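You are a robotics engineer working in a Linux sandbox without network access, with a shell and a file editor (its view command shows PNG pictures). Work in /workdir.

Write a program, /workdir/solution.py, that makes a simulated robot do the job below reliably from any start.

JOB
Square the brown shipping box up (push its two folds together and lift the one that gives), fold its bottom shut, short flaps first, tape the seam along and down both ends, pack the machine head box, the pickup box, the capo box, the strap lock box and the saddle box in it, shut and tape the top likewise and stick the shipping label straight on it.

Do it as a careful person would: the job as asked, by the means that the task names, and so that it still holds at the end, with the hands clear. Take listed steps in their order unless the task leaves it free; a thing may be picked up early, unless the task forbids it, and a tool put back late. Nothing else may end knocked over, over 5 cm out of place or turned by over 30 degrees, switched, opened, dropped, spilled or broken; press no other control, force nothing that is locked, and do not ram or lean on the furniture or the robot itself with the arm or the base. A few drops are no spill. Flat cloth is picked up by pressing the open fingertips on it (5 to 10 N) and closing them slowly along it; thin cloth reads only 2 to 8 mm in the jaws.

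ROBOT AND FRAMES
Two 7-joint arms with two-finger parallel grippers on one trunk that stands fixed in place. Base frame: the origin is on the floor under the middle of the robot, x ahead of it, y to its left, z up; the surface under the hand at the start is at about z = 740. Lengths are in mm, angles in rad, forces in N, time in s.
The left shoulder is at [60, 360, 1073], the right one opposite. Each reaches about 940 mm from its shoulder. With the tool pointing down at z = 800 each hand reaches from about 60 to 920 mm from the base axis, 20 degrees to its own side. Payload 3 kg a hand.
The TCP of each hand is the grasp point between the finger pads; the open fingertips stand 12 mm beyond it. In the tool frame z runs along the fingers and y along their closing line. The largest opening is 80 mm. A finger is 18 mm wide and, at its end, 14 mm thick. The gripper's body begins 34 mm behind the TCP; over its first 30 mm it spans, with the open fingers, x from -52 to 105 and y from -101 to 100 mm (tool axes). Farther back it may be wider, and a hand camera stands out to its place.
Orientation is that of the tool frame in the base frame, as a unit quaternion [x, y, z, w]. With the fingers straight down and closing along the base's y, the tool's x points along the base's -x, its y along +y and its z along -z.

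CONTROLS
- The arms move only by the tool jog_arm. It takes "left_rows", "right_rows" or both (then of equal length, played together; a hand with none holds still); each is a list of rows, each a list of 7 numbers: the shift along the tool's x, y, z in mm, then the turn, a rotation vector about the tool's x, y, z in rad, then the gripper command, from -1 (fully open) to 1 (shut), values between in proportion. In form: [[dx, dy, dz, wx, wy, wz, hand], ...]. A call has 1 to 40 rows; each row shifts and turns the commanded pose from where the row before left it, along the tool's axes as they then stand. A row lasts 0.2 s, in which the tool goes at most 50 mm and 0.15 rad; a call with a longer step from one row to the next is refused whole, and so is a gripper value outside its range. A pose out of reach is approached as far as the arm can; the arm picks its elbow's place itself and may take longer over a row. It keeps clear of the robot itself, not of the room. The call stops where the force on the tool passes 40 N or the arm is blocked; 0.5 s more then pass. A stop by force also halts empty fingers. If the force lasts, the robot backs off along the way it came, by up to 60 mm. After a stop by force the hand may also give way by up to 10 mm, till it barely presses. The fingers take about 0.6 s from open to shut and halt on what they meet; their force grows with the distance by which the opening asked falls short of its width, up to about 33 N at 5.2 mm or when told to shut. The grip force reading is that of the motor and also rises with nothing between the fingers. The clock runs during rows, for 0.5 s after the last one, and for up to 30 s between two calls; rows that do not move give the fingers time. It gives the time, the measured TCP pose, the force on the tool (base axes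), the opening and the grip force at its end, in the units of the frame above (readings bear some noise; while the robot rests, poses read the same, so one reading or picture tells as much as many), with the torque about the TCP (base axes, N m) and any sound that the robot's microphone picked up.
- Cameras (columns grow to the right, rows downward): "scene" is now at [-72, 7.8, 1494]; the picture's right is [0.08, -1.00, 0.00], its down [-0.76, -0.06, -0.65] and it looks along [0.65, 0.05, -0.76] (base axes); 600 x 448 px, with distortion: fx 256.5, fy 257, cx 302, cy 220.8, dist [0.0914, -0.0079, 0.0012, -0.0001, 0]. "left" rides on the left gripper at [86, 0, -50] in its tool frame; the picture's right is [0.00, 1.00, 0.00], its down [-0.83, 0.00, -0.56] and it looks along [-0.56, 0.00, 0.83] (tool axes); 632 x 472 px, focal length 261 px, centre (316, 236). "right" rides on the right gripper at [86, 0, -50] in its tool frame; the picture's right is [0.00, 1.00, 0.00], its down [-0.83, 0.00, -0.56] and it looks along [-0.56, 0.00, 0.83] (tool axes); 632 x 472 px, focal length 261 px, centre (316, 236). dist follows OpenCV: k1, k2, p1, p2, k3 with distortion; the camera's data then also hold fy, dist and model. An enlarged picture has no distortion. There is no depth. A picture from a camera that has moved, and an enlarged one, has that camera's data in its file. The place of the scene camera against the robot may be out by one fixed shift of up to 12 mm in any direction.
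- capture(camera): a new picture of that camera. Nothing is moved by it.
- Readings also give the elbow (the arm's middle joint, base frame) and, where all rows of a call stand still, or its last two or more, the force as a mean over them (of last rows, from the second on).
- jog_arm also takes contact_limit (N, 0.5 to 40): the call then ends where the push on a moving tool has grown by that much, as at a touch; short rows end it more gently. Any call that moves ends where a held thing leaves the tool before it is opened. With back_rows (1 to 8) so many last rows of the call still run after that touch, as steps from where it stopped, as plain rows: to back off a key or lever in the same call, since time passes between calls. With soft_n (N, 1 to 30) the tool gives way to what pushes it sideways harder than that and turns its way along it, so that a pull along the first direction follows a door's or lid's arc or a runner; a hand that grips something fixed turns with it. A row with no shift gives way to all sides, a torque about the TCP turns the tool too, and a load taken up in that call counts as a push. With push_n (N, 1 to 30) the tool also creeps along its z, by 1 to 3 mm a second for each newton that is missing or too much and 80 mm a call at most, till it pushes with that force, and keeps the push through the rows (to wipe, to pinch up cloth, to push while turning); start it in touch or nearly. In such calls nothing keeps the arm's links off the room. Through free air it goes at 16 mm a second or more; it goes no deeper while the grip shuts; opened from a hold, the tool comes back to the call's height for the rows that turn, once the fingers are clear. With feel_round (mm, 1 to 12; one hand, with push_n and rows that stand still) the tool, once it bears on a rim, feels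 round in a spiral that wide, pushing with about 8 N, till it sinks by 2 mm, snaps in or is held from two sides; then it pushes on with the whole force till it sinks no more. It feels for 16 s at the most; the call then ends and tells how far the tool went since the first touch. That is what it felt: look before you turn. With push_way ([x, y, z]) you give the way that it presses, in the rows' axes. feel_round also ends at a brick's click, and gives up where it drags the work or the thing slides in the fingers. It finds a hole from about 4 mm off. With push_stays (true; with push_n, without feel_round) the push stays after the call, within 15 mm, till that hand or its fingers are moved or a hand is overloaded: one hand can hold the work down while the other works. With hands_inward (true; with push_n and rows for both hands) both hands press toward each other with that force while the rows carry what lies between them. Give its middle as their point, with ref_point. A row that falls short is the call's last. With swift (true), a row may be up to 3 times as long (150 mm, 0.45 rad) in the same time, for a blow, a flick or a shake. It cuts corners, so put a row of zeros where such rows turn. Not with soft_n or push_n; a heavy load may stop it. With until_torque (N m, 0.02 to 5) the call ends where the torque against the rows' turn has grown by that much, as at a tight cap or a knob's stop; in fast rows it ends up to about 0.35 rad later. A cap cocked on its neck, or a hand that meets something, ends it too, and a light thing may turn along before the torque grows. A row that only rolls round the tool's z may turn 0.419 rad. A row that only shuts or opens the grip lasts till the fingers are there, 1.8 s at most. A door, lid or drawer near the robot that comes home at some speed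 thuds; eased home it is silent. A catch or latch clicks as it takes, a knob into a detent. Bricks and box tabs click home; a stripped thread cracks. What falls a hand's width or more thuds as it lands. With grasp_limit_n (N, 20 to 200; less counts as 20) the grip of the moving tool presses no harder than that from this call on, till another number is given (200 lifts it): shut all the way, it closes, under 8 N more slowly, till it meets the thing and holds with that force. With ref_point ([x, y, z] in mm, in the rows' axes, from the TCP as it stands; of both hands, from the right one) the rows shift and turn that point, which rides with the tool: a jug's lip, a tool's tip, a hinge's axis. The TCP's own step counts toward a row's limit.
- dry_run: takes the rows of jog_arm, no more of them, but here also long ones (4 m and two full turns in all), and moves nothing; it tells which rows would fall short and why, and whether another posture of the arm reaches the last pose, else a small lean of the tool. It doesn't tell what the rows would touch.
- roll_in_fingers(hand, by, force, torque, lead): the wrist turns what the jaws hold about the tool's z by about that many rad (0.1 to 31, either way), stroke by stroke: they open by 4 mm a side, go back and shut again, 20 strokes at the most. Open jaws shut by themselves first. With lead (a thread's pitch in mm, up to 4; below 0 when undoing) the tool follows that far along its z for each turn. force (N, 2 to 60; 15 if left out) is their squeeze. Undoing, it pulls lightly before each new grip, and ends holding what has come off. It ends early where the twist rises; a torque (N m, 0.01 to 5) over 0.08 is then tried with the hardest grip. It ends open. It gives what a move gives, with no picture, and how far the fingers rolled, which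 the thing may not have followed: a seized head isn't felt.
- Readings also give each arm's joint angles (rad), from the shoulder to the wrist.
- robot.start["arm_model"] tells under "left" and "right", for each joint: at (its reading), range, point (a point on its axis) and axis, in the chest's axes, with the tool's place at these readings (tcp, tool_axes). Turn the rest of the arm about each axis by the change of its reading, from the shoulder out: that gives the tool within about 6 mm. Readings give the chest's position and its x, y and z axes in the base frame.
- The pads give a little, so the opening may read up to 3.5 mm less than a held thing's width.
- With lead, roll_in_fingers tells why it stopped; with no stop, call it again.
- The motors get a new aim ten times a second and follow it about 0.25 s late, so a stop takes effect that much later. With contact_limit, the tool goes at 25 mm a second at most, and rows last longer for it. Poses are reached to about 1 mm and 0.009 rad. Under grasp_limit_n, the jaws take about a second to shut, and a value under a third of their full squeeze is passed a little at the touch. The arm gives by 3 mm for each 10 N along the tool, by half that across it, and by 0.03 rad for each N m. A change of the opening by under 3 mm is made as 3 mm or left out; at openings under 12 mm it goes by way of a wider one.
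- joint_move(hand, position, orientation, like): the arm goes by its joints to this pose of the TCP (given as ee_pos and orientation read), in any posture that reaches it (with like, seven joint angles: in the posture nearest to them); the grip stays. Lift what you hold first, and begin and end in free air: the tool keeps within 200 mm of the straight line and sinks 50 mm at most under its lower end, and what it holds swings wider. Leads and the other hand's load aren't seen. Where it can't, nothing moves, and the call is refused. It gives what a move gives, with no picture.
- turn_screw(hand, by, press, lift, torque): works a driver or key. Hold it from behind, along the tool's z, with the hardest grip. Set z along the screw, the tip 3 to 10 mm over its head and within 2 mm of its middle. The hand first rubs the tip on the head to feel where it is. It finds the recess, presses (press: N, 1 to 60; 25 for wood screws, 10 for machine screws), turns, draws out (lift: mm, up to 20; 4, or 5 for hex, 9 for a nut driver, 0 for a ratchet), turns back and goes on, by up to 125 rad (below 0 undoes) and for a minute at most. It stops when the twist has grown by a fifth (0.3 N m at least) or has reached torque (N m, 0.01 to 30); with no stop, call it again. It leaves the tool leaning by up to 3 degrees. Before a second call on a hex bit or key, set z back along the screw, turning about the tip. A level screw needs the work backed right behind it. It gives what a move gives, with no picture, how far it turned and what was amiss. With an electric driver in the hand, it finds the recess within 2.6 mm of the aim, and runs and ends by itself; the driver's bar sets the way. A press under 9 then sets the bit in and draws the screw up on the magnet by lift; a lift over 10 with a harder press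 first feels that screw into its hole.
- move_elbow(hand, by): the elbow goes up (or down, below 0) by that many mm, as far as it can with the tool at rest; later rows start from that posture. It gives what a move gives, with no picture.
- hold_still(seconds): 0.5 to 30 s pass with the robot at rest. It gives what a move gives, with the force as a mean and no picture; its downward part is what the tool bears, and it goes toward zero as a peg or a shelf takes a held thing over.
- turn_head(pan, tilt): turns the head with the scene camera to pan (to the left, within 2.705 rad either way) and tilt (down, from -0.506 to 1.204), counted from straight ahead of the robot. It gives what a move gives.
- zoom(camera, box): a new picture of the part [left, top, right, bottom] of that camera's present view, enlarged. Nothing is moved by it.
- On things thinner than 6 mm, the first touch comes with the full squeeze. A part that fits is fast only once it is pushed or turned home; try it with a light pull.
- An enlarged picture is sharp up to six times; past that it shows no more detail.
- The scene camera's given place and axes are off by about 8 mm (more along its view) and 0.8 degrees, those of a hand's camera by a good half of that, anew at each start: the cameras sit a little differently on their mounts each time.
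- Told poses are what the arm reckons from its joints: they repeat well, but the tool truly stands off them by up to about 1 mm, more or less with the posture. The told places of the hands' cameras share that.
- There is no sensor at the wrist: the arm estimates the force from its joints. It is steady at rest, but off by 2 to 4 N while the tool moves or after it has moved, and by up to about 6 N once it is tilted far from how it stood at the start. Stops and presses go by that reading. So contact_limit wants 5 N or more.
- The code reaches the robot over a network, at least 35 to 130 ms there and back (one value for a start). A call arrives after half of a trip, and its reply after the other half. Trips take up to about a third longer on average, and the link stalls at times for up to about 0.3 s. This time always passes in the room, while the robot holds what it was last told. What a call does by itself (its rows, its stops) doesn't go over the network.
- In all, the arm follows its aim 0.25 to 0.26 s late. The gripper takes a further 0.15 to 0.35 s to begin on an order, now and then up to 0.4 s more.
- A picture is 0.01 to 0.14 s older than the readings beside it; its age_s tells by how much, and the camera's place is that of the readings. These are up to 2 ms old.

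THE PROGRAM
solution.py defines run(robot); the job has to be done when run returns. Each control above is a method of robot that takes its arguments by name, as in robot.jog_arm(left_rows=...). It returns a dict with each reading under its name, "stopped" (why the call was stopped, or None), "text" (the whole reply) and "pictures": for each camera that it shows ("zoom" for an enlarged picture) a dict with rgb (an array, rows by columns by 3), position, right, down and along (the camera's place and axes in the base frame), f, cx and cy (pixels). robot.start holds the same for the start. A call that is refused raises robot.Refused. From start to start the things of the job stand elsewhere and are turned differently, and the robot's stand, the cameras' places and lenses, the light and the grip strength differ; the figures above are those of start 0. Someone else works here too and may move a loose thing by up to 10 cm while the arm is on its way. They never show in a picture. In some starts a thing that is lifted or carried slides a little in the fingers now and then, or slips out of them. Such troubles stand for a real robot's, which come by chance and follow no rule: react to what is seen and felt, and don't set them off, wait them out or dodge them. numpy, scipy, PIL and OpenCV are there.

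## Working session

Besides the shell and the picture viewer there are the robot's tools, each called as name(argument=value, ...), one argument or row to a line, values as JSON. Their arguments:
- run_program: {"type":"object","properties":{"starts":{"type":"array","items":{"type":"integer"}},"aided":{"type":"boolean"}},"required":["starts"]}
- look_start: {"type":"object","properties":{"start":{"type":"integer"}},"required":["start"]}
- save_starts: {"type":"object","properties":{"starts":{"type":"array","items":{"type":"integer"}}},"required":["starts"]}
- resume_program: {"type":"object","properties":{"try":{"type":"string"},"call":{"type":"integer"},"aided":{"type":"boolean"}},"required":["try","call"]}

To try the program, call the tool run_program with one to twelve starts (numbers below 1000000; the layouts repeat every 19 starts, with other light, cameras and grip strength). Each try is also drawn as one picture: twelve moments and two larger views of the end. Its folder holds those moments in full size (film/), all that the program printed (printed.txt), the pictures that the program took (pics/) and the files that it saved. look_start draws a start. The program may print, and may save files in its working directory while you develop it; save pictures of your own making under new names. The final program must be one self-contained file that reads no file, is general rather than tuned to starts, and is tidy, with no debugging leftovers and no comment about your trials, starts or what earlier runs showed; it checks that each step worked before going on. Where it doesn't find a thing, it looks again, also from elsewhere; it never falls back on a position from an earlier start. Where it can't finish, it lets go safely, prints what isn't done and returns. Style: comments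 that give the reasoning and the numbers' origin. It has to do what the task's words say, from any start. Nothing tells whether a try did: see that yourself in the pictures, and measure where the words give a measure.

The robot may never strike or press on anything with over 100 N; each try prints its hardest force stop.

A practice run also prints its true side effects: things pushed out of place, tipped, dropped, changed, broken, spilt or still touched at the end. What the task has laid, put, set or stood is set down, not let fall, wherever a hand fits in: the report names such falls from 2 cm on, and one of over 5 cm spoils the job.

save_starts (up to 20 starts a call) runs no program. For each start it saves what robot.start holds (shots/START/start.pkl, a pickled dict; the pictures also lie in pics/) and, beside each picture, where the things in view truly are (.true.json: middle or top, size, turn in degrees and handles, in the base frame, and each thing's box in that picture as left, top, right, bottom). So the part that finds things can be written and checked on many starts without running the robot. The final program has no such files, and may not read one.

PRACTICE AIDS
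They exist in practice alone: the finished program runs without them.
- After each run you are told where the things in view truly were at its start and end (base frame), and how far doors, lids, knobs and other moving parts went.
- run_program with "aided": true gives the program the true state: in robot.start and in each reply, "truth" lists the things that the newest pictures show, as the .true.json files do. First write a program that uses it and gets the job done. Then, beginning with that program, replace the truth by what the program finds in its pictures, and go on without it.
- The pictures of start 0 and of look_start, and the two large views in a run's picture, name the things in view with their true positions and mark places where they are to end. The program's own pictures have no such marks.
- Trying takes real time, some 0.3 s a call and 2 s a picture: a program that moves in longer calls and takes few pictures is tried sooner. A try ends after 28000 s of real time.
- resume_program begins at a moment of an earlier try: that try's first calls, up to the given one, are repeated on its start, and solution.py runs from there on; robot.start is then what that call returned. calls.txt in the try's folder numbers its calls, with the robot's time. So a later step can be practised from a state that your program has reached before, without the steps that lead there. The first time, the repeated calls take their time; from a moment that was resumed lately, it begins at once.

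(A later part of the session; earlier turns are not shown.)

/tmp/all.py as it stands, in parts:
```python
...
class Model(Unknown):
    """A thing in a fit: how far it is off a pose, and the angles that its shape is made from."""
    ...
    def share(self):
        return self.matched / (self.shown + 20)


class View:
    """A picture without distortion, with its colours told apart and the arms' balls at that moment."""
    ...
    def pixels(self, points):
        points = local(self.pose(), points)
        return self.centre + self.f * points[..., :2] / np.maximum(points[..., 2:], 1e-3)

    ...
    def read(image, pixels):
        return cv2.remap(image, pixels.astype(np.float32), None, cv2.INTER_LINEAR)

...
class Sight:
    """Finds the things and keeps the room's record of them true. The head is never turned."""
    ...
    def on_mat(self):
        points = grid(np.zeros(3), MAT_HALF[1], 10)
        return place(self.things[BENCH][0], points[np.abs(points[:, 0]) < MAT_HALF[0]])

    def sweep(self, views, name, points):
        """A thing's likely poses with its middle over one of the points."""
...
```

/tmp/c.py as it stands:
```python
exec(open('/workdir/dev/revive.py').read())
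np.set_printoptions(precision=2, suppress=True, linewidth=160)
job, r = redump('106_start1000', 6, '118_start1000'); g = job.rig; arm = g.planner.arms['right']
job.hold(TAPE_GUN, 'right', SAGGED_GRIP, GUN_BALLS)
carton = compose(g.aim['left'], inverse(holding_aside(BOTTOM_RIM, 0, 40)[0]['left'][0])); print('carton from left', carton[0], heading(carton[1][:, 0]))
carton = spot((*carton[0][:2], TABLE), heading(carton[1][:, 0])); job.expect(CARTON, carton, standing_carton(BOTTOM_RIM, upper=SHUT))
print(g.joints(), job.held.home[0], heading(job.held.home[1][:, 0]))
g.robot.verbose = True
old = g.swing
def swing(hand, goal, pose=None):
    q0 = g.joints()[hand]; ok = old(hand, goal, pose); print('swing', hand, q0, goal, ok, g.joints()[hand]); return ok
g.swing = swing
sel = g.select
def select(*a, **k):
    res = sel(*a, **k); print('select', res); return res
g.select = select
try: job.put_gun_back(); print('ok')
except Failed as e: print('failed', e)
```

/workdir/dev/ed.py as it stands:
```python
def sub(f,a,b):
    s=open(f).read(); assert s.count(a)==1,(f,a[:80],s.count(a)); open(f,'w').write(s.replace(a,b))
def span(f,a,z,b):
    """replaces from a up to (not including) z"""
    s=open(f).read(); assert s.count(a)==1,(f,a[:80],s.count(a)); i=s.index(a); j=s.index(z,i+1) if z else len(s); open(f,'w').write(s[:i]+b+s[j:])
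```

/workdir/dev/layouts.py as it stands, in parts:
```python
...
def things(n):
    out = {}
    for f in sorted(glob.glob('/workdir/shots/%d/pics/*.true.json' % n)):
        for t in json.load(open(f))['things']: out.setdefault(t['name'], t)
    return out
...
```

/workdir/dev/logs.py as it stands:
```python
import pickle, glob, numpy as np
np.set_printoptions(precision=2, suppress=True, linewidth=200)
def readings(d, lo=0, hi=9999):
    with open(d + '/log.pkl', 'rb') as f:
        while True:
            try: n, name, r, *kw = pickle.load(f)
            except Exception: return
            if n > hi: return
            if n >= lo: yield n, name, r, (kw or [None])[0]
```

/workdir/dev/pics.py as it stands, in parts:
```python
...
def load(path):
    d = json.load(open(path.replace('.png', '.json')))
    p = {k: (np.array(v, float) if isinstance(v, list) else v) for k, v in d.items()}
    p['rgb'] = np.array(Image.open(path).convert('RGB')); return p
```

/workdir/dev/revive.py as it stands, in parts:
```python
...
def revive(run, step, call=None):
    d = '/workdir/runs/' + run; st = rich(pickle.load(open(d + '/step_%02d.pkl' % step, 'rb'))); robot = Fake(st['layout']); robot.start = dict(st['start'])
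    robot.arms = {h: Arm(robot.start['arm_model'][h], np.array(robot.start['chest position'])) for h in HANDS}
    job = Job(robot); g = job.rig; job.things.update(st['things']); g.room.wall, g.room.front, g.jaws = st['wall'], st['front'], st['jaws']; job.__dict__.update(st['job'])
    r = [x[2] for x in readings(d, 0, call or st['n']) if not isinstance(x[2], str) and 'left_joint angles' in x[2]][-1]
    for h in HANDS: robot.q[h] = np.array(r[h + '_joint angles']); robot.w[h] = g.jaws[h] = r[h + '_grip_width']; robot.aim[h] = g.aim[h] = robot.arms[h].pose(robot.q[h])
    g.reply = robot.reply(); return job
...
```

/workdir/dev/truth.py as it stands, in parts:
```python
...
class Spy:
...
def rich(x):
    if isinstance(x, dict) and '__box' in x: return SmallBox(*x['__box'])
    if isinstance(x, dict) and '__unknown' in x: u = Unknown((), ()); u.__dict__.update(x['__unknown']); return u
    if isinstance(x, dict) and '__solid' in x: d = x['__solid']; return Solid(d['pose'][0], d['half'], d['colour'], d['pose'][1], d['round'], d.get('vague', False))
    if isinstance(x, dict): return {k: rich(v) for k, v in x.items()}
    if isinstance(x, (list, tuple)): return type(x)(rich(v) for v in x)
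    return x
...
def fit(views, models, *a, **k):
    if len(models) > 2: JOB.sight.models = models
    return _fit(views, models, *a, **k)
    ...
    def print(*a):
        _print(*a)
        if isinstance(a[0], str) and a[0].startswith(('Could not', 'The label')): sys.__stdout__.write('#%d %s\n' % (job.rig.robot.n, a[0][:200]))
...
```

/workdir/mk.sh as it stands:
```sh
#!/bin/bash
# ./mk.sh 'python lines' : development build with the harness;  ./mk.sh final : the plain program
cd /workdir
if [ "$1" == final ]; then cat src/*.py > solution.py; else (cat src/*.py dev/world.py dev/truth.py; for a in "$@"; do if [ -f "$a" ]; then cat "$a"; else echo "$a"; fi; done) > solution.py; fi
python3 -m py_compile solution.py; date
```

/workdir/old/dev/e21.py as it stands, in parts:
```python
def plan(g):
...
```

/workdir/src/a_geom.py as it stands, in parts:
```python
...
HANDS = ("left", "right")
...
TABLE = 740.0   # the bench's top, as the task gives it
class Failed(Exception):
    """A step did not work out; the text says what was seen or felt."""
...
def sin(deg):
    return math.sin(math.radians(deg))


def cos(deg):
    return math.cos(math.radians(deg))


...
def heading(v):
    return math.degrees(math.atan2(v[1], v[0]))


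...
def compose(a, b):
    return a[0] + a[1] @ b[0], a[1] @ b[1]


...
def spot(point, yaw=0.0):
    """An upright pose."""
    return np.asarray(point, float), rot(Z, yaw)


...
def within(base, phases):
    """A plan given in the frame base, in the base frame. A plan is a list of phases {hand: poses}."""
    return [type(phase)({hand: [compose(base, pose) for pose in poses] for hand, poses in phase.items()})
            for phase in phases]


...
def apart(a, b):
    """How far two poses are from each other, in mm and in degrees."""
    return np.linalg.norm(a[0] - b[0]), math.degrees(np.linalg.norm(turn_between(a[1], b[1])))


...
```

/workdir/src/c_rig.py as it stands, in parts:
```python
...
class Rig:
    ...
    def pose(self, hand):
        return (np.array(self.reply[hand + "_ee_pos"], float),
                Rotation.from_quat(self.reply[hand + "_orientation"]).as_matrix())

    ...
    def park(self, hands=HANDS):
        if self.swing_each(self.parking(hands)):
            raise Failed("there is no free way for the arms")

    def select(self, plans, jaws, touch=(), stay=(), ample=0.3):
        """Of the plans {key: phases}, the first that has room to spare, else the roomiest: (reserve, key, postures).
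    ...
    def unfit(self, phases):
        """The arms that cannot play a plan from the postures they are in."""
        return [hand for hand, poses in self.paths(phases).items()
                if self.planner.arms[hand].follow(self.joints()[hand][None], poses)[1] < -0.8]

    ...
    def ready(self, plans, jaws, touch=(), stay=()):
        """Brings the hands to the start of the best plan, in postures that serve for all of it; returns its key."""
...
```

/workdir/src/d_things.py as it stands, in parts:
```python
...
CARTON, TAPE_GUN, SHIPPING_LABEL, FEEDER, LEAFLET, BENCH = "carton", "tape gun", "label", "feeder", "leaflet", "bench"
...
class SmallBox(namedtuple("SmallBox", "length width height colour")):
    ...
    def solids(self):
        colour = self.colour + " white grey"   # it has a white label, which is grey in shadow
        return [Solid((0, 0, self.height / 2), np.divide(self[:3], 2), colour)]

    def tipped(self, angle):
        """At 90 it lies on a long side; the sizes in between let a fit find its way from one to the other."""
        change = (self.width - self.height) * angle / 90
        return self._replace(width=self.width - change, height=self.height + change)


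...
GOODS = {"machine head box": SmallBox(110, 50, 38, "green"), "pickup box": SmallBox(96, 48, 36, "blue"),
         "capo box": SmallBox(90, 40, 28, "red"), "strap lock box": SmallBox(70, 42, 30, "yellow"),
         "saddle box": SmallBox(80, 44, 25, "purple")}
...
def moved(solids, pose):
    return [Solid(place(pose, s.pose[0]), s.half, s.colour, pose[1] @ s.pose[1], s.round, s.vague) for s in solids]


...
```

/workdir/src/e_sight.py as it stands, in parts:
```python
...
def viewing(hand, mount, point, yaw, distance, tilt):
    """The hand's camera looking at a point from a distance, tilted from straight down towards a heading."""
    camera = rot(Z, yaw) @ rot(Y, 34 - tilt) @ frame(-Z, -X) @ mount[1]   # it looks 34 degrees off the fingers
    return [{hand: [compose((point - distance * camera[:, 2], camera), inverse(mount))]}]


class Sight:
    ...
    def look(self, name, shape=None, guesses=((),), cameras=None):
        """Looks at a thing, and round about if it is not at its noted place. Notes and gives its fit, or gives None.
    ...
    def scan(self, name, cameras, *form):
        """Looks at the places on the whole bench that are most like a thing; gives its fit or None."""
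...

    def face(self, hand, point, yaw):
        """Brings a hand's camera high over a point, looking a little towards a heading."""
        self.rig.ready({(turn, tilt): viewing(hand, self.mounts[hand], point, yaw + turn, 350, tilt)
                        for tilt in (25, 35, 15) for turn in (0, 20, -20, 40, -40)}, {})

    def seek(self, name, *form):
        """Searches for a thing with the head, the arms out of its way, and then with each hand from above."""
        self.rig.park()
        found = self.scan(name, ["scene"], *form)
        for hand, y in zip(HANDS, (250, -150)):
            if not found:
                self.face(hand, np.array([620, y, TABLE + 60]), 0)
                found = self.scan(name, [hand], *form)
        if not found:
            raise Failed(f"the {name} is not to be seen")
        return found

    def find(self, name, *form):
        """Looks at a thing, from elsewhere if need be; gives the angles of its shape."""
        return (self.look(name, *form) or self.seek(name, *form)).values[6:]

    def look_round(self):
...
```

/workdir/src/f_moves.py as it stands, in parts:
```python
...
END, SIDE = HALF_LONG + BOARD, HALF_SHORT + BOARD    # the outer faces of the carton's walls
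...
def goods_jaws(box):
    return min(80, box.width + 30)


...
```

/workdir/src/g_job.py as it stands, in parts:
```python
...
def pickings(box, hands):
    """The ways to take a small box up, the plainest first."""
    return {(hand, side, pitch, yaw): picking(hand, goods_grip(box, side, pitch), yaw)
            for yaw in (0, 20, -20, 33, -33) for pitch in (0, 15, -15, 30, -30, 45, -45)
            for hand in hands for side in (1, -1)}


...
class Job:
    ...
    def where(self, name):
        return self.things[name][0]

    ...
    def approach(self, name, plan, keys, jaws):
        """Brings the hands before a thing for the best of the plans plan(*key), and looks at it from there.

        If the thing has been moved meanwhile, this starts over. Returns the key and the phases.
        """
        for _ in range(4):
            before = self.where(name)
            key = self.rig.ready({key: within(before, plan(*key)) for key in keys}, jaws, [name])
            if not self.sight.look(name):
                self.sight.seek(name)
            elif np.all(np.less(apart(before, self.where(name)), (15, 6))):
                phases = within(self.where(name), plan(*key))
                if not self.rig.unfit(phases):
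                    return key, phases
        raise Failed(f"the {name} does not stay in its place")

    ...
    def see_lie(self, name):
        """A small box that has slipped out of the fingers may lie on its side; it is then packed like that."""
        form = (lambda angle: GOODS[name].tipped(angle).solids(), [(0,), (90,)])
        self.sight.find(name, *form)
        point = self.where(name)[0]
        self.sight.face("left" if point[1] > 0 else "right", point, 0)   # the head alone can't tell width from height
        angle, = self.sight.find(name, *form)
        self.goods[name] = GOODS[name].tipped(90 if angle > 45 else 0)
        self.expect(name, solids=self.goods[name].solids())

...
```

View /tmp/m.png

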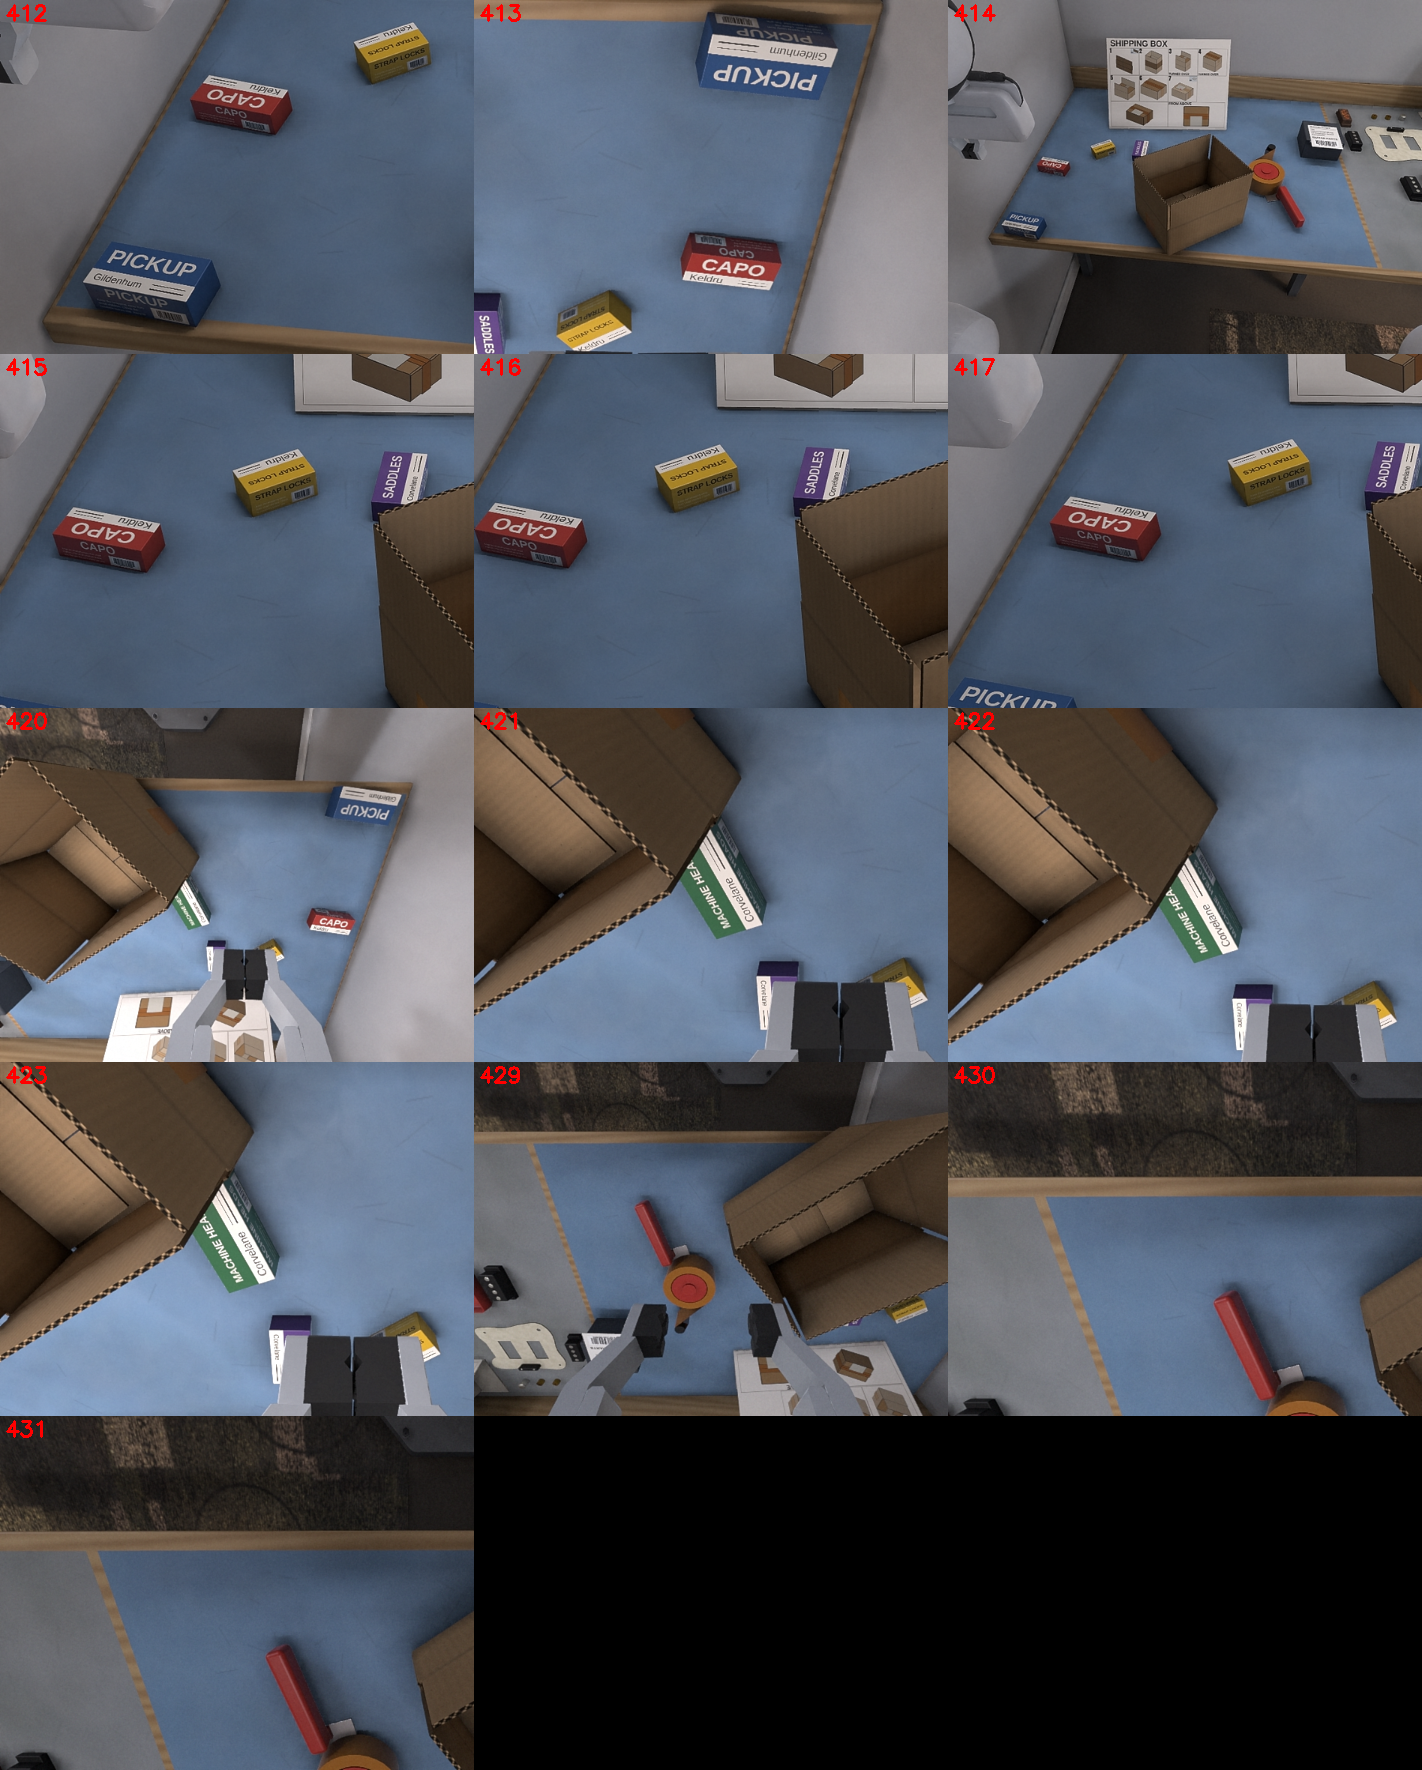

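```bash
cd /workdir; cat > /tmp/f.py <<'E'
exec(open('/workdir/dev/logs.py').read())
import re, glob, os
tot = 0; seen = set()
for d in sorted(glob.glob('/workdir/runs/*_start*')):
    if not os.path.exists(d + '/log.pkl') or int(d.split('/')[-1][:3]) < 60: continue
    tr = open(d + '/trace.txt').read()
    if 'left the tool' not in tr: continue
    st = [(int(m[1]), int(m[0])) for m in re.findall(r'== step (\d+)\D.*?call (\d+)', tr)]
    prev = None; hist = []
    for n, name, r, kw in readings(d):
        if isinstance(r, str) or 'left_ee_pos' not in r: continue
        if r.get('stopped') and 'left the tool' in r['stopped']:
            h = 'left' if 'left hand' in r['stopped'] else 'right'; s = max([b for a, b in st if a <= n] or [-1]); p = np.array(r[h + '_ee_pos'])
            print(d[-14:], 'step', s, 'call', n, name, h, p.round(), 'from carton %.0f' % np.hypot(p[0] - 518, p[1] - 30), 'rose %.0f' % (p[2] - prev[h + '_ee_pos'][2]))
        prev = r
E
python3 /tmp/f.py | cut -c1-130; cat dev/truth.py | head -150
```

```text
# ---- development: aided harness
import copy, sys, re
FROM = None      # (run folder, step) to resume from
UNTIL = 99; SKIP = ()
SAVE = True
TRUTH = {}
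def tline():
    out = []
    for n, t in TRUTH.items():
        if n == 'brown shipping box': out.append('BOX %s y%s t%s' % (t['centre'], t['yaw'], t['tilt']))
        elif n.startswith('brown shipping box ') and 'now' in t and 'back wall' not in n and abs(t['now']) > 1.5: out.append(''.join(w[0] for w in n.split()[3:]) + ':%g' % t['now'])
    return ' '.join(sorted(out))
REPLAY = None    # (run, call): feed that run's replies up to the call
def run_dir(run): return glob.glob('/workdir/runs/%03d_start%s' % (run if isinstance(run, tuple) else (run, '*')))[0]
def packed(r):
    if isinstance(r, str): return r
    return dict(r, pictures={c: dict(p, rgb=cv2.imencode('.png', np.ascontiguousarray(p['rgb']))[1].tobytes()) for c, p in r.get('pictures', {}).items()})
def unpack(r):
    if isinstance(r, str): return r
    return dict(r, pictures={c: dict(p, rgb=cv2.imdecode(np.frombuffer(p['rgb'], np.uint8), 1)) for c, p in r.get('pictures', {}).items()})
def read_log(run):
    out = {}
    with open(run_dir(run) + '/log.pkl', 'rb') as f:
        while True:
            try: n, name, r, *_ = pickle.load(f)
            except EOFError: return out
            out[n] = (name, r)
class Spy:
    def __init__(s, robot, n=0): s.robot = robot; s.start = robot.start; s.Refused = robot.Refused; s.n = n; s.last = robot.start; s.log = open('log.pkl', 'wb'); s.old = {n: x for n, x in read_log(REPLAY[0]).items() if n <= REPLAY[1]} if REPLAY else {}
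    def __getattr__(s, name):
        f = getattr(s.robot, name)
        def call(**kw):
            if s.n + 1 in s.old:
                was, r = s.old[s.n + 1]; assert was == name, ('replay differs', s.n + 1, was, name); r = unpack(r)
            else:
                try: r = f(**kw)
                except s.Refused as e: r = str(e)
            s.n += 1; pickle.dump((s.n, name, packed(r), kw), s.log); s.log.flush()
            if isinstance(r, str): print('   REFUSED', name, r[:200]); raise s.Refused(r)
            for t in r.get('truth', []): TRUTH[t['name']] = t
            if 'left_joint angles' in r:
                s.last = r
                extra = [l for l in r['text'].split('\n') if l and not (l.split(':')[0] in r and l.startswith(('left', 'right', 'clock', 'chest', 'head', 'stops so far', 'hardest press')))]
                if extra: print('   NOTE #%d' % s.n, name, [e[:200] for e in extra])
                if name == 'move_elbow': print('   elbow #%d' % s.n, kw, r[kw['hand'] + '_joint angles'], r[kw['hand'] + '_elbow'], r[kw['hand'] + '_contact_force'])
                if name == 'joint_move':
                    d = np.abs(np.array(r[kw['hand'] + '_joint angles']) - kw['like']).max()
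                    if d > 0.1: print('   posture off by %.2f' % d)
            return r
        return call
def plain(x):
    if isinstance(x, SmallBox): return {'__box': tuple(x)}
    if isinstance(x, Solid): return {'__solid': dict(x.__dict__)}
    if isinstance(x, Unknown): return {'__unknown': dict(x.__dict__)}
    if isinstance(x, dict): return {k: plain(v) for k, v in x.items()}
    if isinstance(x, (list, tuple)): return type(x)(plain(v) for v in x)
    return x
def rich(x):
    if isinstance(x, dict) and '__box' in x: return SmallBox(*x['__box'])
    if isinstance(x, dict) and '__unknown' in x: u = Unknown((), ()); u.__dict__.update(x['__unknown']); return u
    if isinstance(x, dict) and '__solid' in x: d = x['__solid']; return Solid(d['pose'][0], d['half'], d['colour'], d['pose'][1], d['round'], d.get('vague', False))
    if isinstance(x, dict): return {k: rich(v) for k, v in x.items()}
    if isinstance(x, (list, tuple)): return type(x)(rich(v) for v in x)
    return x
def true_carton(pose, shear, lying):
    """(pose, shear) of the carton by the truth, in the frame nearest to the expected one"""
    t = TRUTH.get('brown shipping box'); w = TRUTH.get('brown shipping box left wall', {}).get('now'); b = TRUTH.get('brown shipping box back wall', {}).get('now')
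    if w is None and b is not None: w = 180 - b
    if t is None: return None
    if lying: return compose(spot([*t['centre'][:2], TABLE], t['yaw']), spot((-115, 0, 0))), w or shear
    h = heading(pose[1][:, 0]); yaw = h + wrap(t['yaw'] - h, 180); R = rot(Z, yaw)
    s = shear if w is None else min((w, 180 - w), key=lambda a: abs(a - shear) + (0 if a == w else 0.01))
    if w is not None and abs(w - 90) < 15: s = w if (t['centre'][2] > 830) else 180 - w
    c = np.array([*t['centre'][:2], TABLE]); d = R @ (HALF_SHORT * rot(Z, s) @ X + BOARD / 2 * Y)
    return (min((c + d, c - d), key=lambda p: np.linalg.norm(p - pose[0])), R), s
def pack_view(v): return dict(rgb=cv2.imencode('.png', v.raw)[1].tobytes(), pic=v.pic, balls=v.balls, camera=v.camera, error=v.error.values.copy(), mat=v.mat)
_View = View.__init__; SHOWN = []
def view_init(v, camera, picture, error, mat, balls):
    _View(v, camera, picture, error, mat, balls); v.raw = np.ascontiguousarray(picture['rgb']); v.pic = {k: x for k, x in picture.items() if k != 'rgb'}; v.mat = mat
    SHOWN.append(v)
View.__init__ = view_init
def record(sight, kind, name, **more):
    g = sight.rig
    if SAVE: pickle.dump(plain(dict(kind=kind, name=name, views=[pack_view(v) for v in SHOWN], things=dict(sight.things), truth=dict(TRUTH), call=g.robot.n, **more)), open('look_%04d.pkl' % g.robot.n, 'wb'))
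def versus(name, pose, solids, shear=None):
    if name == CARTON:
        got = true_carton(pose, shear or JOB.shear, corners(pose, solids)[:, 2].max() < TABLE + 185 and pose[0][2] < TABLE + 1 and abs(corners(ORIGIN, solids).mean(0)[0]) > 50); new = got and got[0]
    else: new = true_pose(name, TRUTH)
    if new is None: return 'no truth'
    c = corners(ORIGIN, solids).mean(0) * [1, 1, 0]
    return 'ERR %s %.1f' % (local(pose, place(new, c))[:2] - c[:2], wrap(heading(new[1][:, 0]) - heading(pose[1][:, 0]), 180 if name in GOODS else 360))
_look, _held, _survey = Sight.look, Sight.held, Sight.survey
def told_look(s, name, *a, **k):
    before = s.things[name]; TRUTH.clear(); SHOWN.clear(); t0 = time.time(); m = _look(s, name, *a, **k); quiet = sys._getframe(1).f_code.co_name == 'look_round'
    if quiet and (not m or apart(before[0], m.pose())[0] < 6): return m
    record(s, 'look', name, before=before)
    if not m: print('   look #%d %s UNSEEN %s' % (s.rig.robot.n, name, [v.camera for v in SHOWN])); return m
    print('   look #%d %s %s share %.2f of %.0f moved %s %.1f' % (s.rig.robot.n, name, ''.join(v.camera[0] for v in SHOWN), m.share(), m.shown, local(before[0], m.pose()[0])[:2], wrap(heading(m.pose()[1][:, 0]) - heading(before[0][1][:, 0]))),
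          m.values[6:] if len(m.values) > 6 else '', versus(name, m.pose(), m.solids(), m.values[6] if len(m.values) == 7 else None), tline() if name == CARTON else '', '%.0fs' % (time.time() - t0))
    return m
def told_held(s, name, hand, solids, grip):
    TRUTH.clear(); SHOWN.clear(); new = _held(s, name, hand, solids, grip); tool = s.rig.pose(hand); pose = compose(tool, inverse(new))
    record(s, 'held', name, tool=tool, grip=grip, solids=solids); t = TRUTH.get('red tape gun' if name == TAPE_GUN else name); d = compose(grip, inverse(new))
    print('   held #%d' % s.rig.robot.n, name, 'UNSEEN' if new is grip else ('shift %s turn %s' % (d[0], np.degrees(turn_between(np.eye(3), d[1])))), 'ERR %s' % (local(pose, t['centre']) - ([-141.5, 50.5, 0] if name == TAPE_GUN else solids[0].pose[0])) if t else '')
    return new
_fit = fit
def fit(views, models, *a, **k):
    if len(models) > 2: JOB.sight.models = models
    return _fit(views, models, *a, **k)
def told_survey(s):
    JOB.sight.models = []; _survey(s); TRUTH.update(layout_things(LAYOUT))
    say('survey', ' '.join('%s %s (%.2f)' % (m.name[:4], '%d %d %.1f' % (*m.pose()[0][:2], heading(m.pose()[1][:, 0])) if m.name in (BENCH, LEAFLET) else versus(m.name, m.pose(), m.solids())[4:], m.share()) for m in s.models)); del s.models
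    print({c: e.values for c, e in s.errors.items()})
Sight.look, Sight.held, Sight.survey = told_look, told_held, told_survey
def which_layout(start):
    m = re.search(r'start(\d+)', os.getcwd())
    if m: return int(m.group(1)) % 19
    return min(range(19), key=lambda n: np.linalg.norm(np.array(pickle.load(open('/workdir/shots/%d/start.pkl' % n, 'rb'))['right_ee_pos']) - start['right_ee_pos']))
_move = Rig.move; TRACE = [True]; PEEK = [False]
def peek(g, tag=''):
    TRUTH.clear(); g.robot.capture(camera='scene'); print('      peek #%d' % g.robot.n, tag, tline())
def traced(g, paths, *a, **k):
    try: return _move(g, paths, *a, **k)
    finally:
        if TRACE[0]:
            fr = sys._getframe(1); tag = fr.f_code.co_name
            while fr.f_code.co_name in ('grip', 'take', 'press', 'go', 'along_wall', 'ready', '<genexpr>'): fr = fr.f_back
            r = g.reply; src = SOURCE[fr.f_lineno - 1].strip().replace('rig.', '')[:34]
            print('  %4.0f #%d %-34s' % (r['clock'], g.robot.n, src), ' | '.join('%s F%s d%s T%.2f w%.1f' % (h[0], g.force(h), g.pose(h)[0] - g.aim[h][0], np.array(r.get(h + '_torque', [0, 0, 0])) @ JOB.things[CARTON][0][1][:, 1] if CARTON in JOB.things else 0, g.opening(h)) for h in HANDS if h in paths or np.linalg.norm(g.force(h)) > 5))
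            if PEEK[0] and tag not in ('press', 'grip'): peek(g)
Rig.move = traced
_select = Rig.select
def told(g, plans, *a, **k):
    r = _select(g, plans, *a, **k)
    if sys._getframe(1).f_code.co_name == 'ready': print('   plan', r[1], '%.1f' % r[0])
    return r
Rig.select = told
SOURCE = open('solution.py').read().split('\n') if os.path.exists('solution.py') else []
def state(job):
    g = job.rig
    return plain(dict(n=g.robot.n, things=dict(job.things), wall=g.room.wall, front=g.room.front, aim=g.aim, jaws=g.jaws, load={h: g.planner.arms[h].load for h in HANDS}, layout=LAYOUT,
                      job={k: v for k, v in job.__dict__.items() if k not in ('rig', 'sight', 'things', 'room')}, sight={k: v for k, v in job.sight.__dict__.items() if k not in ('rig', 'things', 'job')},
                      start={k: v for k, v in g.robot.start.items() if k != 'truth'}, reply={k: v for k, v in g.reply.items() if k not in ('pictures', 'truth')}))
def say(*a): sys.__stdout__.write(' '.join(map(str, a)) + '\n'); print(*a)
def make(robot):
    global LAYOUT, JOB
    sys.stdout = open('trace.txt', 'w', buffering=1)
    spy = Spy(robot); first = 0
    if FROM:Traceback (most recent call last):
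  File "/tmp/f.py", line 6, in <module>
    tr = open(d + '/trace.txt').read()
         ~~~~^^^^^^^^^^^^^^^^^^
FileNotFoundError: [Errno 2] No such file or directory: '/workdir/runs/072_start6/trace.txt'
```

```bash
cd /workdir; sed -i "s#if not os.path.exists(d + '/log.pkl') or#if not os.path.exists(d + '/log.pkl') or not os.path.exists(d + '/trace.txt') or#" /tmp/f.py; cp /tmp/f.py dev/slips.py; python3 /tmp/f.py | cut -c1-130; sed -n 150,200p dev/truth.py
```

```text
ns/084_start59 step 10 call 331 joint_move left [529. 460. 947.] from carton 430 rose 111
ns/084_start59 step 15 call 584 jog_arm right [ 461. -170.  887.] from carton 208 rose 121
ns/086_start61 step 12 call 435 joint_move left [ 749.  279. 1089.] from carton 340 rose 259
ns/086_start68 step 6 call 279 jog_arm right [ 433. -230.  905.] from carton 274 rose 140
ns/092_start62 step 12 call 406 jog_arm left [536. 380. 795.] from carton 350 rose -67
ns/092_start68 step 1 call 82 joint_move left [661. -67. 840.] from carton 173 rose 3
ns/092_start72 step 13 call 418 jog_arm left [727. 167. 824.] from carton 250 rose 60
ns/093_start62 step 12 call 437 joint_move left [ 565.  164. 1063.] from carton 142 rose 234
ns/096_start61 step 6 call 222 jog_arm right [ 506. -234.  805.] from carton 264 rose -90
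ns/096_start61 step 10 call 416 joint_move left [491. 336. 929.] from carton 307 rose 93
ns/100_start82 step 13 call 454 jog_arm left [515. 376. 825.] from carton 346 rose 61
ns/100_start84 step 13 call 474 jog_arm left [654. 295. 825.] from carton 298 rose 60
ns/100_start86 step 6 call 174 jog_arm right [ 508. -234.  906.] from carton 265 rose 139
ns/100_start86 step 10 call 400 joint_move left [569. 293. 894.] from carton 268 rose 59
ns/103_start96 step 6 call 243 joint_move right [ 396. -267.  896.] from carton 321 rose -371
/106_start1000 step 1 call 69 jog_arm left [617.  70. 826.] from carton 107 rose 61
/106_start1000 step 1 call 122 joint_move left [610. 250. 861.] from carton 239 rose 36
/106_start1000 step 9 call 432 jog_arm left [415. 407. 839.] from carton 391 rose 60
/106_start1000 step 15 call 685 jog_arm right [ 383. -280.  859.] from carton 338 rose 92
/106_start1002 step 6 call 225 jog_arm right [ 508. -234.  889.] from carton 264 rose -6
/106_start1002 step 6 call 263 jog_arm right [ 507. -233.  851.] from carton 263 rose 86
/106_start1002 step 6 call 286 jog_arm right [ 504. -235.  847.] from carton 266 rose 80
/106_start1002 step 13 call 572 joint_move left [596. 284. 913.] from carton 266 rose 0
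/106_start1005 step 1 call 61 jog_arm left [606. 237. 830.] from carton 225 rose 60
/106_start1005 step 9 call 384 jog_arm left [508. 425. 836.] from carton 395 rose 59
    if FROM:
        st = rich(pickle.load(open(run_dir(FROM[0]) + '/step_%02d.pkl' % FROM[1], 'rb'))); first = FROM[1]; LAYOUT = st['layout']
        spy.start = st['start']; spy.n = st['n']
    else: LAYOUT = which_layout(robot.start)
    JOB = job = Job(spy); g = job.rig
    if FROM:
        job.things.update(st['things']); g.room.wall, g.room.front, g.aim, g.jaws, g.reply = st['wall'], st['front'], st['aim'], st['jaws'], st['reply']
        for h in HANDS: g.planner.arms[h].load = st['load'][h]; g.planner.arms[h].opening = g.opening(h)
        job.__dict__.update(st['job']); job.sight.__dict__.update(st['sight'])
        if job.gun_place is None: job.gun_place = job.where(TAPE_GUN)
        print('resumed at clock', robot.start.get('clock'), 'saved', g.reply['clock'])
    return job, first
def before(job, i): pass
_print = print
def run(robot):
    global print
    job, first = make(robot); t0 = time.time()
    def print(*a):
        _print(*a)
        if isinstance(a[0], str) and a[0].startswith(('Could not', 'The label')): sys.__stdout__.write('#%d %s\n' % (job.rig.robot.n, a[0][:200]))
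    for i, step in enumerate(job.steps()):
        if i < first or i in SKIP: continue
        pickle.dump(state(job), open('step_%02d.pkl' % i, 'wb'))
        if i > UNTIL: break
        print('== step %d at call %d, clock %.0f, real %.0f: %s' % (i, job.rig.robot.n, job.rig.reply['clock'], time.time() - t0, step[0])); before(job, i)
        if not job.do(*step): say('FAILED step', i); break
    peek(job.rig, 'end')
```

```bash
cd /workdir; grep -n "left the tool" -A14 runs/093_start62/trace.txt | cut -c1-150 | head -24; ls runs/105_start1006/pics | grep json | tail -22 | tr '\n' ' '; cat runs/105_start1006/pics/457_zoom.json 2>/dev/null | head -c 600; cat dev/c.py; cat dev/looks.py
```

```text
251:   NOTE #437 joint_move ['heard: thud', 'stopped (left hand): the held thing left the tool; the commanded pose is now the measured one']
252:Could not pack the strap lock box: stopped (left hand): the held thing left the tool; the commanded pose is now the measured one.
253-   look #441 strap lock box UNSEEN ['scene', 'left']
254-   look #443 strap lock box UNSEEN ['scene']
255-   look #444 strap lock box UNSEEN ['scene']
256-   look #445 strap lock box UNSEEN ['scene']
257-   plan (0, 25) 1.5
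258-   look #449 strap lock box l share 0.70 of 288 moved [ 0.2 -2.5] -5.3 [4.8] ERR [-0.7 -0.6] -0.6  1s
259-   plan (0, 25) 1.5
260-   look #453 strap lock box slr share 0.89 of 156 moved [ 0.1 -0.5] -0.6 [-2.5] ERR [-0.8 -0.1] -0.0  2s
261-   plan ('left', 1, -45, -33) 0.2
262-   765 #462 key = self.ready({key: within(befo l F[ 1.1 -1.5  1.2] d[ 0.  -0.5  0.3] T0.29 w72.1
263-   look #465 strap lock box slr share 0.75 of 228 moved [-0.2  0.2] 0.3  ERR [-0.6 -0.3] -0.3  3s
264-   767 #466 move(chain([over, near]))          l F[0.  1.4 0.7] d[ 0.5  0.3 -0.4] T0.03 w72.1
265-   769 #467 move(down, contact_limit=8)        l F[ 1.2 -3.3  0.3] d[ 0.2 -0.1  0.2] T0.28 w72.1
266-   772 #468 in_line = take({hand: box.width},  l F[-0.3 -3.3  3.8] d[0.3 0.3 0.6] T0.09 w44.4
434_zoom.json 435_zoom.json 436_zoom.json 437_zoom.json 444_zoom.json 445_zoom.json 446_zoom.json 447_zoom.json 451_zoom.json 452_zoom.json 453_zoom.json 454_zoom.json 455_zoom.json 456_zoom.json 459_zoom.json 460_zoom.json 461_zoom.json 462_zoom.json 468_zoom.json 469_zoom.json 470_zoom.json 471_zoom.json import sys
sys.argv=['x']; __name__='m'
exec(open('/workdir/dev/fake.py').read())
def setup(n, rim, pose=None):
    robot = Fake(n); job = Job(robot); job.sight.survey()
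    for k in GOODS: del job.things[k]
    job.things[CARTON] = (pose or spot((515, 45, TABLE), -46), standing_carton(rim)); return job
"""looks.py run_start:call[:cams] ...: montage of the pictures recorded at those looks"""
import sys, glob, pickle, cv2, numpy as np
tiles = []
for a in sys.argv[1:]:
    run, c, *cams = a.split(':')
    d = pickle.load(open(glob.glob('/workdir/runs/%s/look_%04d.pkl' % (run.replace('_', '_start'), int(c)))[0], 'rb'))
    for v in d['views']:
        if cams and v['camera'][0] not in cams[0]: continue
        t = np.zeros((472, 632, 3), np.uint8); im = cv2.imdecode(np.frombuffer(v['rgb'], np.uint8), 1)[:, :, ::-1]; t[:im.shape[0], :im.shape[1]] = im[:472, :632]
        cv2.putText(t, a + v['camera'][0], (5, 20), 0, 0.6, (0, 0, 255), 2); tiles.append(t)
n = 3 if len(tiles) > 4 else min(2, len(tiles))
while len(tiles) % n: tiles.append(tiles[0] * 0)
cv2.imwrite('/tmp/m.png', np.vstack([np.hstack(tiles[i:i + n]) for i in range(0, len(tiles), n)]))
```

```bash
cd /workdir; ./mk.sh >/dev/null; cat > /tmp/g.py <<'E'
exec(open('/workdir/dev/revive.py').read())
import json
job = revive('106_start1006', 9); s = job.sight
st = rich(pickle.load(open('/workdir/runs/106_start1006/step_09.pkl', 'rb'))); s.errors, s.mats = st['sight']['errors'], st['sight']['mats']
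print(job.where(CARTON)[0], heading(job.where(CARTON)[1][:, 0]))
def view(n):
    j = json.load(open('/workdir/runs/105_start1006/pics/%d_zoom.json' % n)); j['rgb'] = cv2.imread('/workdir/runs/105_start1006/pics/%d_zoom.png' % n)[:, :, ::-1]
    return View('left', j, s.errors['left'], s.mats['left'], np.array([[0, 0, 0, 1.0]]))
name = 'machine head box'
for n in ('saddle box', 'pickup box'): print(n, job.where(n)[0])
v = view(459)
for p in Sight.sweep(s, [v], name, s.on_mat()): print('sweep', p[0], heading(p[1][:, 0]))
v = view(460); im = v.rgb.astype(np.uint8).copy()
for sol in moved(*job.things[CARTON][::-1]):
    cv2.polylines(im, [cv2.convexHull(v.pixels(sol.corners).astype(np.int32))], True, (255, 0, 0))
for yaw in (20, 30, 40):
  for ang in (0, 90):
    m = Model(name, spot((681, 145, TABLE), yaw), lambda a: GOODS[name].tipped(a).solids(), (ang,)); Sight.fit(s, [v], m, (16, 8, 5, 3)); print(yaw, ang, m.pose()[0], heading(m.pose()[1][:, 0]), m.values[6:], m.shown, m.matched, m.share())
    if yaw == 30 and ang == 0:
        for sol in moved(m.solids(), m.pose()): cv2.polylines(im, [cv2.convexHull(v.pixels(sol.corners).astype(np.int32))], True, (255, 255, 0))
cv2.imwrite('/tmp/m.png', im[:, :, ::-1])
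E
python3 /tmp/g.py; sed -n 1,60p dev/fake.py | cut -c1-220
```

```text
[583.14  25.96 740.  ] -56.821975502869456
saddle box [838.68 199.28 740.  ]
pickup box [488.87 454.96 740.  ]
sweep [676.5  149.24 740.  ] -1.1539123171370704
sweep [676.5  149.24 740.  ] 178.84608768286296
sweep [706.55 159.08 740.  ] -158.65391231713707
20 0 [680.08 142.9  740.  ] 21.171558908846947 [0.56] 222.0 54.0 0.2231404958677686
20 90 [672.61 141.2  740.  ] 25.08528378641415 [92.8] 216.0 72.0 0.3050847457627119
30 0 [681.92 136.89 740.  ] 35.049125647574925 [1.58] 216.0 48.0 0.2033898305084746
30 90 [675.98 138.3  740.  ] 32.187373126674196 [89.8] 216.0 54.0 0.2288135593220339
40 0 [679.29 145.83 740.  ] 23.828265269465945 [0.34] 240.0 126.0 0.4846153846153846
40 90 [675.4  136.31 740.  ] 36.64195446128921 [90.87] 216.0 66.0 0.2796610169491525
"""offline kinematic check: python3 dev/fake.py layouts [first_step last_step] [-v]"""
import sys, glob, os
os.environ['OMP_NUM_THREADS'] = os.environ['OPENBLAS_NUM_THREADS'] = '1'
for f in sorted(glob.glob('/workdir/src/*.py')) + ['/workdir/dev/world.py']: exec(compile(open(f).read(), f, 'exec'))
class Fake:
    class Refused(Exception): pass
    def __init__(s, n):
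        s.start = pickle.load(open('/workdir/shots/%d/start.pkl' % n, 'rb')); s.n = n; s.clock = 0
        s.arms = {h: Arm(s.start['arm_model'][h], np.array(s.start['chest position'])) for h in HANDS}
        s.q = {h: np.array(s.start[h + '_joint angles']) for h in HANDS}; s.w = {h: 80. for h in HANDS}; s.inhand = {h: 0 for h in HANDS}
        s.aim = {h: s.arms[h].pose(s.q[h]) for h in HANDS}; s.start = dict(s.start, **s.reply())
    def reply(s):
        r = {'heard': 'rip snap' if any(f.function == 'dab_till' and f.frame.f_locals['sound'] == 'snap' for f in __import__('inspect').stack(0)) else 'rip', 'stopped': None, 'clock': s.clock, 'text': ''}
        for h in HANDS:
            p, R = s.arms[h].pose(s.q[h]); r.update({h + '_ee_pos': p, h + '_orientation': Rotation.from_matrix(R).as_quat(), h + '_contact_force': np.zeros(3), h + '_grip_width': s.w[h] or 0.4, h + '_joint angles': s.q[
        return r
    def jog_arm(s, **kw):
        t = 0
        for h in HANDS:
            poses = []
            for row in kw.get(h + '_rows', []):
                s.aim[h] = compose(s.aim[h], (np.array(row[:3]), Rotation.from_rotvec(row[3:6]).as_matrix())); poses.append(s.aim[h]); s.w[h] = max((1 - row[6]) * 40, s.inhand[h])
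                if s.w[h] > s.inhand[h]: s.inhand[h] = 0
            if poses: s.q[h] = s.arms[h].follow(s.q[h][None], poses)[0][0, -1]; t = max(t, sum(max(0.2, np.linalg.norm(r[:3]) / 25 * ('contact_limit' in kw)) for r in kw[h + '_rows']))
        s.clock += t + 0.6; return s.reply()
    def joint_move(s, hand, position, orientation, like):
        s.clock += 1 + 1.5 * np.abs(s.q[hand] - like).max(); s.aim[hand] = (np.array(position), Rotation.from_quat(orientation).as_matrix())
        s.q[hand] = s.arms[hand].follow(np.array(like)[None], [s.aim[hand]])[0][0, -1]; return s.reply()
    def move_elbow(s, hand, by):
        arm = s.arms[hand]; z = lambda Q: (arm.frames(Q)[0][:, 2] @ arm.points[3] + arm.frames(Q)[1][:, 2])[:, 2]; q = s.q[hand][None]
        Q = arm.follow(q + np.outer(np.arange(-.5, .5, .05), arm.elbow_way(q, s.aim[hand])), [s.aim[hand]])[0][:, 0]; s.q[hand] = Q[np.abs(z(Q) - z(q) - by).argmin()]; LOG.append('E%d' % by); return s.reply()
    def hold_still(s, seconds): s.clock += seconds; return s.reply()
def _take(g, widths, squeeze=200):
    g.robot.inhand.update(widths); g.grip({h: 0 for h in widths}); return True
def _press(g, hand, way, force, most):
    gone = most - 10; g.move({hand: [shifted(g.aim[hand], gone * way)]}); g.robot.clock += 5; return gone
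Rig.take, Rig.press = _take, _press
def _look(s, name, shape=None, guesses=((),), **kw):
    if shape: s.things[name] = (s.things[name][0], shape(*guesses[0]))
    return Model(name, s.things[name][0], None, guesses[0])
Sight.survey = lambda s: (fill_room(s.rig.room, s.rig.robot.n), s.rig.park()); Sight.look = _look; Sight.held = lambda s, name, hand, solids, grip: grip
LOG = []; _choose = Planner.choose; _select = Rig.select; VERB = '-v' in sys.argv
def choose(P, *a, **k): r = _choose(P, *a, **k); P.spares.append(r[0]); return r
def select(g, plans, jaws, touch=(), stay=(), **kw):
    g.planner.spares = []; sp, key, tracks = _select(g, plans, jaws, touch=touch, stay=stay, **kw)
    if QUIET: return sp, key, tracks
    if tracks is None: LOG.append('NONE')
    elif sp < 0.2 or len(g.planner.spares) > 1: LOG.append('%.1f%s' % (sp, ('#%d' % list(plans).index(key)) * (len(plans) > 1)))
    if sp < 0 and VERB:
        for k in ([key] if tracks is not None else list(plans)[:4]): LOG.append('\n   %s' % (k,)); why(g, plans[k], touch, stay, jaws, lambda x: LOG.append('\n' + x))
        LOG.append('\n')
    return sp, key, tracks
QUIET = []; _wp = Job.work_place; _ra = Job.reserve_at; _res = Job.reserve; _sd = Job.set_down; _pg = Job.drag_gun; TRIED = []
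def reserve(j, *a):
    QUIET.append(0)
    try: return _res(j, *a)
    finally: QUIET.pop()
def reserve_at(j, *a): TRIED.append(0); return _ra(j, *a)
def work_place(j, rim):
    TRIED.clear(); p, r = _wp(j, rim); LOG.append('W(%d,%d,%d)n%d:%.1f' % (*p[0][:2], heading(p[1][:, 0]), len(TRIED), r) if p else 'W-none'); return p, r
```

```bash
cd /workdir; PYTHONPATH=dev python3 - <<'E'
from ed import *
span('src/e_sight.py', '    def face(self, hand, point, yaw):', '    def find(self, name', '''    def face(self, hand, point, yaw):
        """Brings a hand's camera high over a point, looking a little towards a heading."""
        self.rig.ready({(turn, tilt): viewing(hand, self.mounts[hand], point, yaw + turn, 350, tilt)
                        for turns in ((0, 20, -20, 40, -40), (80, -80)) for tilt in (25, 35, 15) for turn in turns}, {})

    def seek(self, name, *form):
        """Searches for a thing with the head, the arms out of its way, and then with each hand from above.

        Looking ahead, the hands see their halves of the bench; looking inwards, what the carton hides.
        """
        self.rig.park()
        found = self.scan(name, ["scene"], *form)
        for hand, x, y, yaw in (("left", 620, 250, 0), ("right", 620, -150, 0), ("left", 720, 150, -90), ("right", 720, -100, 90)):
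            if not found:
                self.face(hand, np.array([x, y, TABLE + 60]), yaw)
                found = self.scan(name, [hand], *form)
        if not found:
            raise Failed(f"the {name} is not to be seen")
        return found

''')
sub('src/g_job.py', '''        for _ in range(4):
            before = self.where(name)
            key = self.rig.ready({key: within(before, plan(*key)) for key in keys}, jaws, [name])
            if not self.sight.look(name):
                self.sight.seek(name)
            elif np.all(np.less(apart(before, self.where(name)), (15, 6))):
                phases = within(self.where(name), plan(*key))
                if not self.rig.unfit(phases):
                    return key, phases
''', '''        hidden = False   # from before it, though it has been seen in its place from elsewhere
        for _ in range(4):
            before = self.where(name)
            key = self.rig.ready({key: within(before, plan(*key)) for key in keys}, jaws, [name])
            gone = not self.sight.look(name) and not hidden
            if gone:
                self.sight.seek(name)
            stayed = np.all(np.less(apart(before, self.where(name)), (15, 6)))
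            phases, hidden = within(self.where(name), plan(*key)), gone and stayed
            if stayed and not gone and not self.rig.unfit(phases):
                return key, phases
''')
sub('src/g_job.py', '''        point = self.where(name)[0]
        self.sight.face("left" if point[1] > 0 else "right", point, 0)   # the head alone can't tell width from height
''', '''        # The head alone can't tell width from height. The hand looks towards the carton, which then hides nothing.
        point = self.where(name)[0]
        self.sight.face("left" if point[1] > 0 else "right", point, np.clip(heading(self.where(CARTON)[0] - point), -90, 90))
''')
E
grep -n "def apart" -A6 src/a_geom.py; cat > /tmp/h.py <<'E'
exec(open('/workdir/dev/revive.py').read())
job = revive('106_start1002', 9); g = job.rig; g.park()
for n in GOODS: job.things.pop(n, None)
name = 'capo box'; c = job.where(CARTON); print(c[0], heading(c[1][:, 0]))
for x, y, yaw in ((720, 150, -90), (720, -100, 90), (620, 250, 0), (500, 430, -78), (800, 300, -90), (450, -250, 80), (750, 0, 90), (400, 200, -50)):
    h = 'left' if y > 0 else 'right'; LOG.clear(); g.park(); job.sight.face(h, np.array([x, y, TABLE + 60 * (x in (720, 620))]), yaw); print(x, y, yaw, LOG)
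g.park()
for side, p0, out in (('far', SIDE * Y, Y), ('left end', -END * X, -X), ('right end', END * X, X)):
  for gap in (10, 40, 70):
    row = []
    for yaw in (0, 30, 60, 90):
        box = GOODS[name]; reach = box.length / 2 * abs(sin(yaw)) + box.width / 2 * cos(yaw)
        job.things[name] = (compose(c, spot(p0 + (gap + reach) * out, yaw + (0 if side == 'far' else 90))), box.solids())
        plans = {k: within(job.where(name), p) for k, p in pickings(box, ['right' if side == 'right end' else 'left']).items()}
        r = g.select(plans, dict.fromkeys(HANDS, goods_jaws(box)), [name], ample=0); row.append('%5.1f %-12s' % (r[0], r[1] and r[1][1:]))
    print(side, gap, *row, flush=True)
E
time python3 /tmp/h.py
```

```text
113:def apart(a, b):
114-    """How far two poses are from each other, in mm and in degrees."""
115-    return np.linalg.norm(a[0] - b[0]), math.degrees(np.linalg.norm(turn_between(a[1], b[1])))
116-
117-
118-def shifted(pose, by):
119-    return pose[0] + by, pose[1]
[515.1   27.34 740.  ] -48.93860286187605
720 150 -90 []
720 -100 90 []
620 250 0 []
500 430 -78 ['0.4#10']
800 300 -90 []
450 -250 80 []
750 0 90 []
400 200 -50 []
far 10  -9.0 None           0.8 (1, 30, 33)    0.6 (1, 30, 0)     1.1 (1, 30, 0)  
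far 40  -9.0 None           0.1 (-1, 15, 0)    0.7 (1, 15, 0)     0.2 (1, 15, 0)  
far 70   0.5 (1, -45, -20)   1.1 (1, 15, 0)     0.3 (-1, 0, 0)     0.3 (-1, 0, 0)  
left end 10  -9.0 None           1.5 (-1, 45, 20)   0.5 (1, 30, 0)     1.1 (1, 30, 0)  
left end 40  -9.0 None           0.9 (-1, 30, 0)    0.3 (-1, 0, 0)     0.5 (1, 0, 0)   
left end 70   0.3 (-1, 45, 20)   0.1 (1, 0, 0)      0.8 (1, 0, 0)      0.4 (1, 0, 0)   
right end 10  -9.0 None          -0.5 (-1, -30, 33)   0.4 (-1, -15, 20)  -0.3 (-1, -15, -20)
right end 40  -9.0 None           0.7 (-1, -15, 33)   0.6 (-1, -15, 0)   0.2 (-1, -15, -20)
right end 70   0.0 (1, 30, -20)   0.1 (-1, 0, 0)     0.1 (-1, 0, 0)     0.1 (1, 0, 20)  
real	2m37.500s
user	2m37.305s
sys	0m0.135s
```

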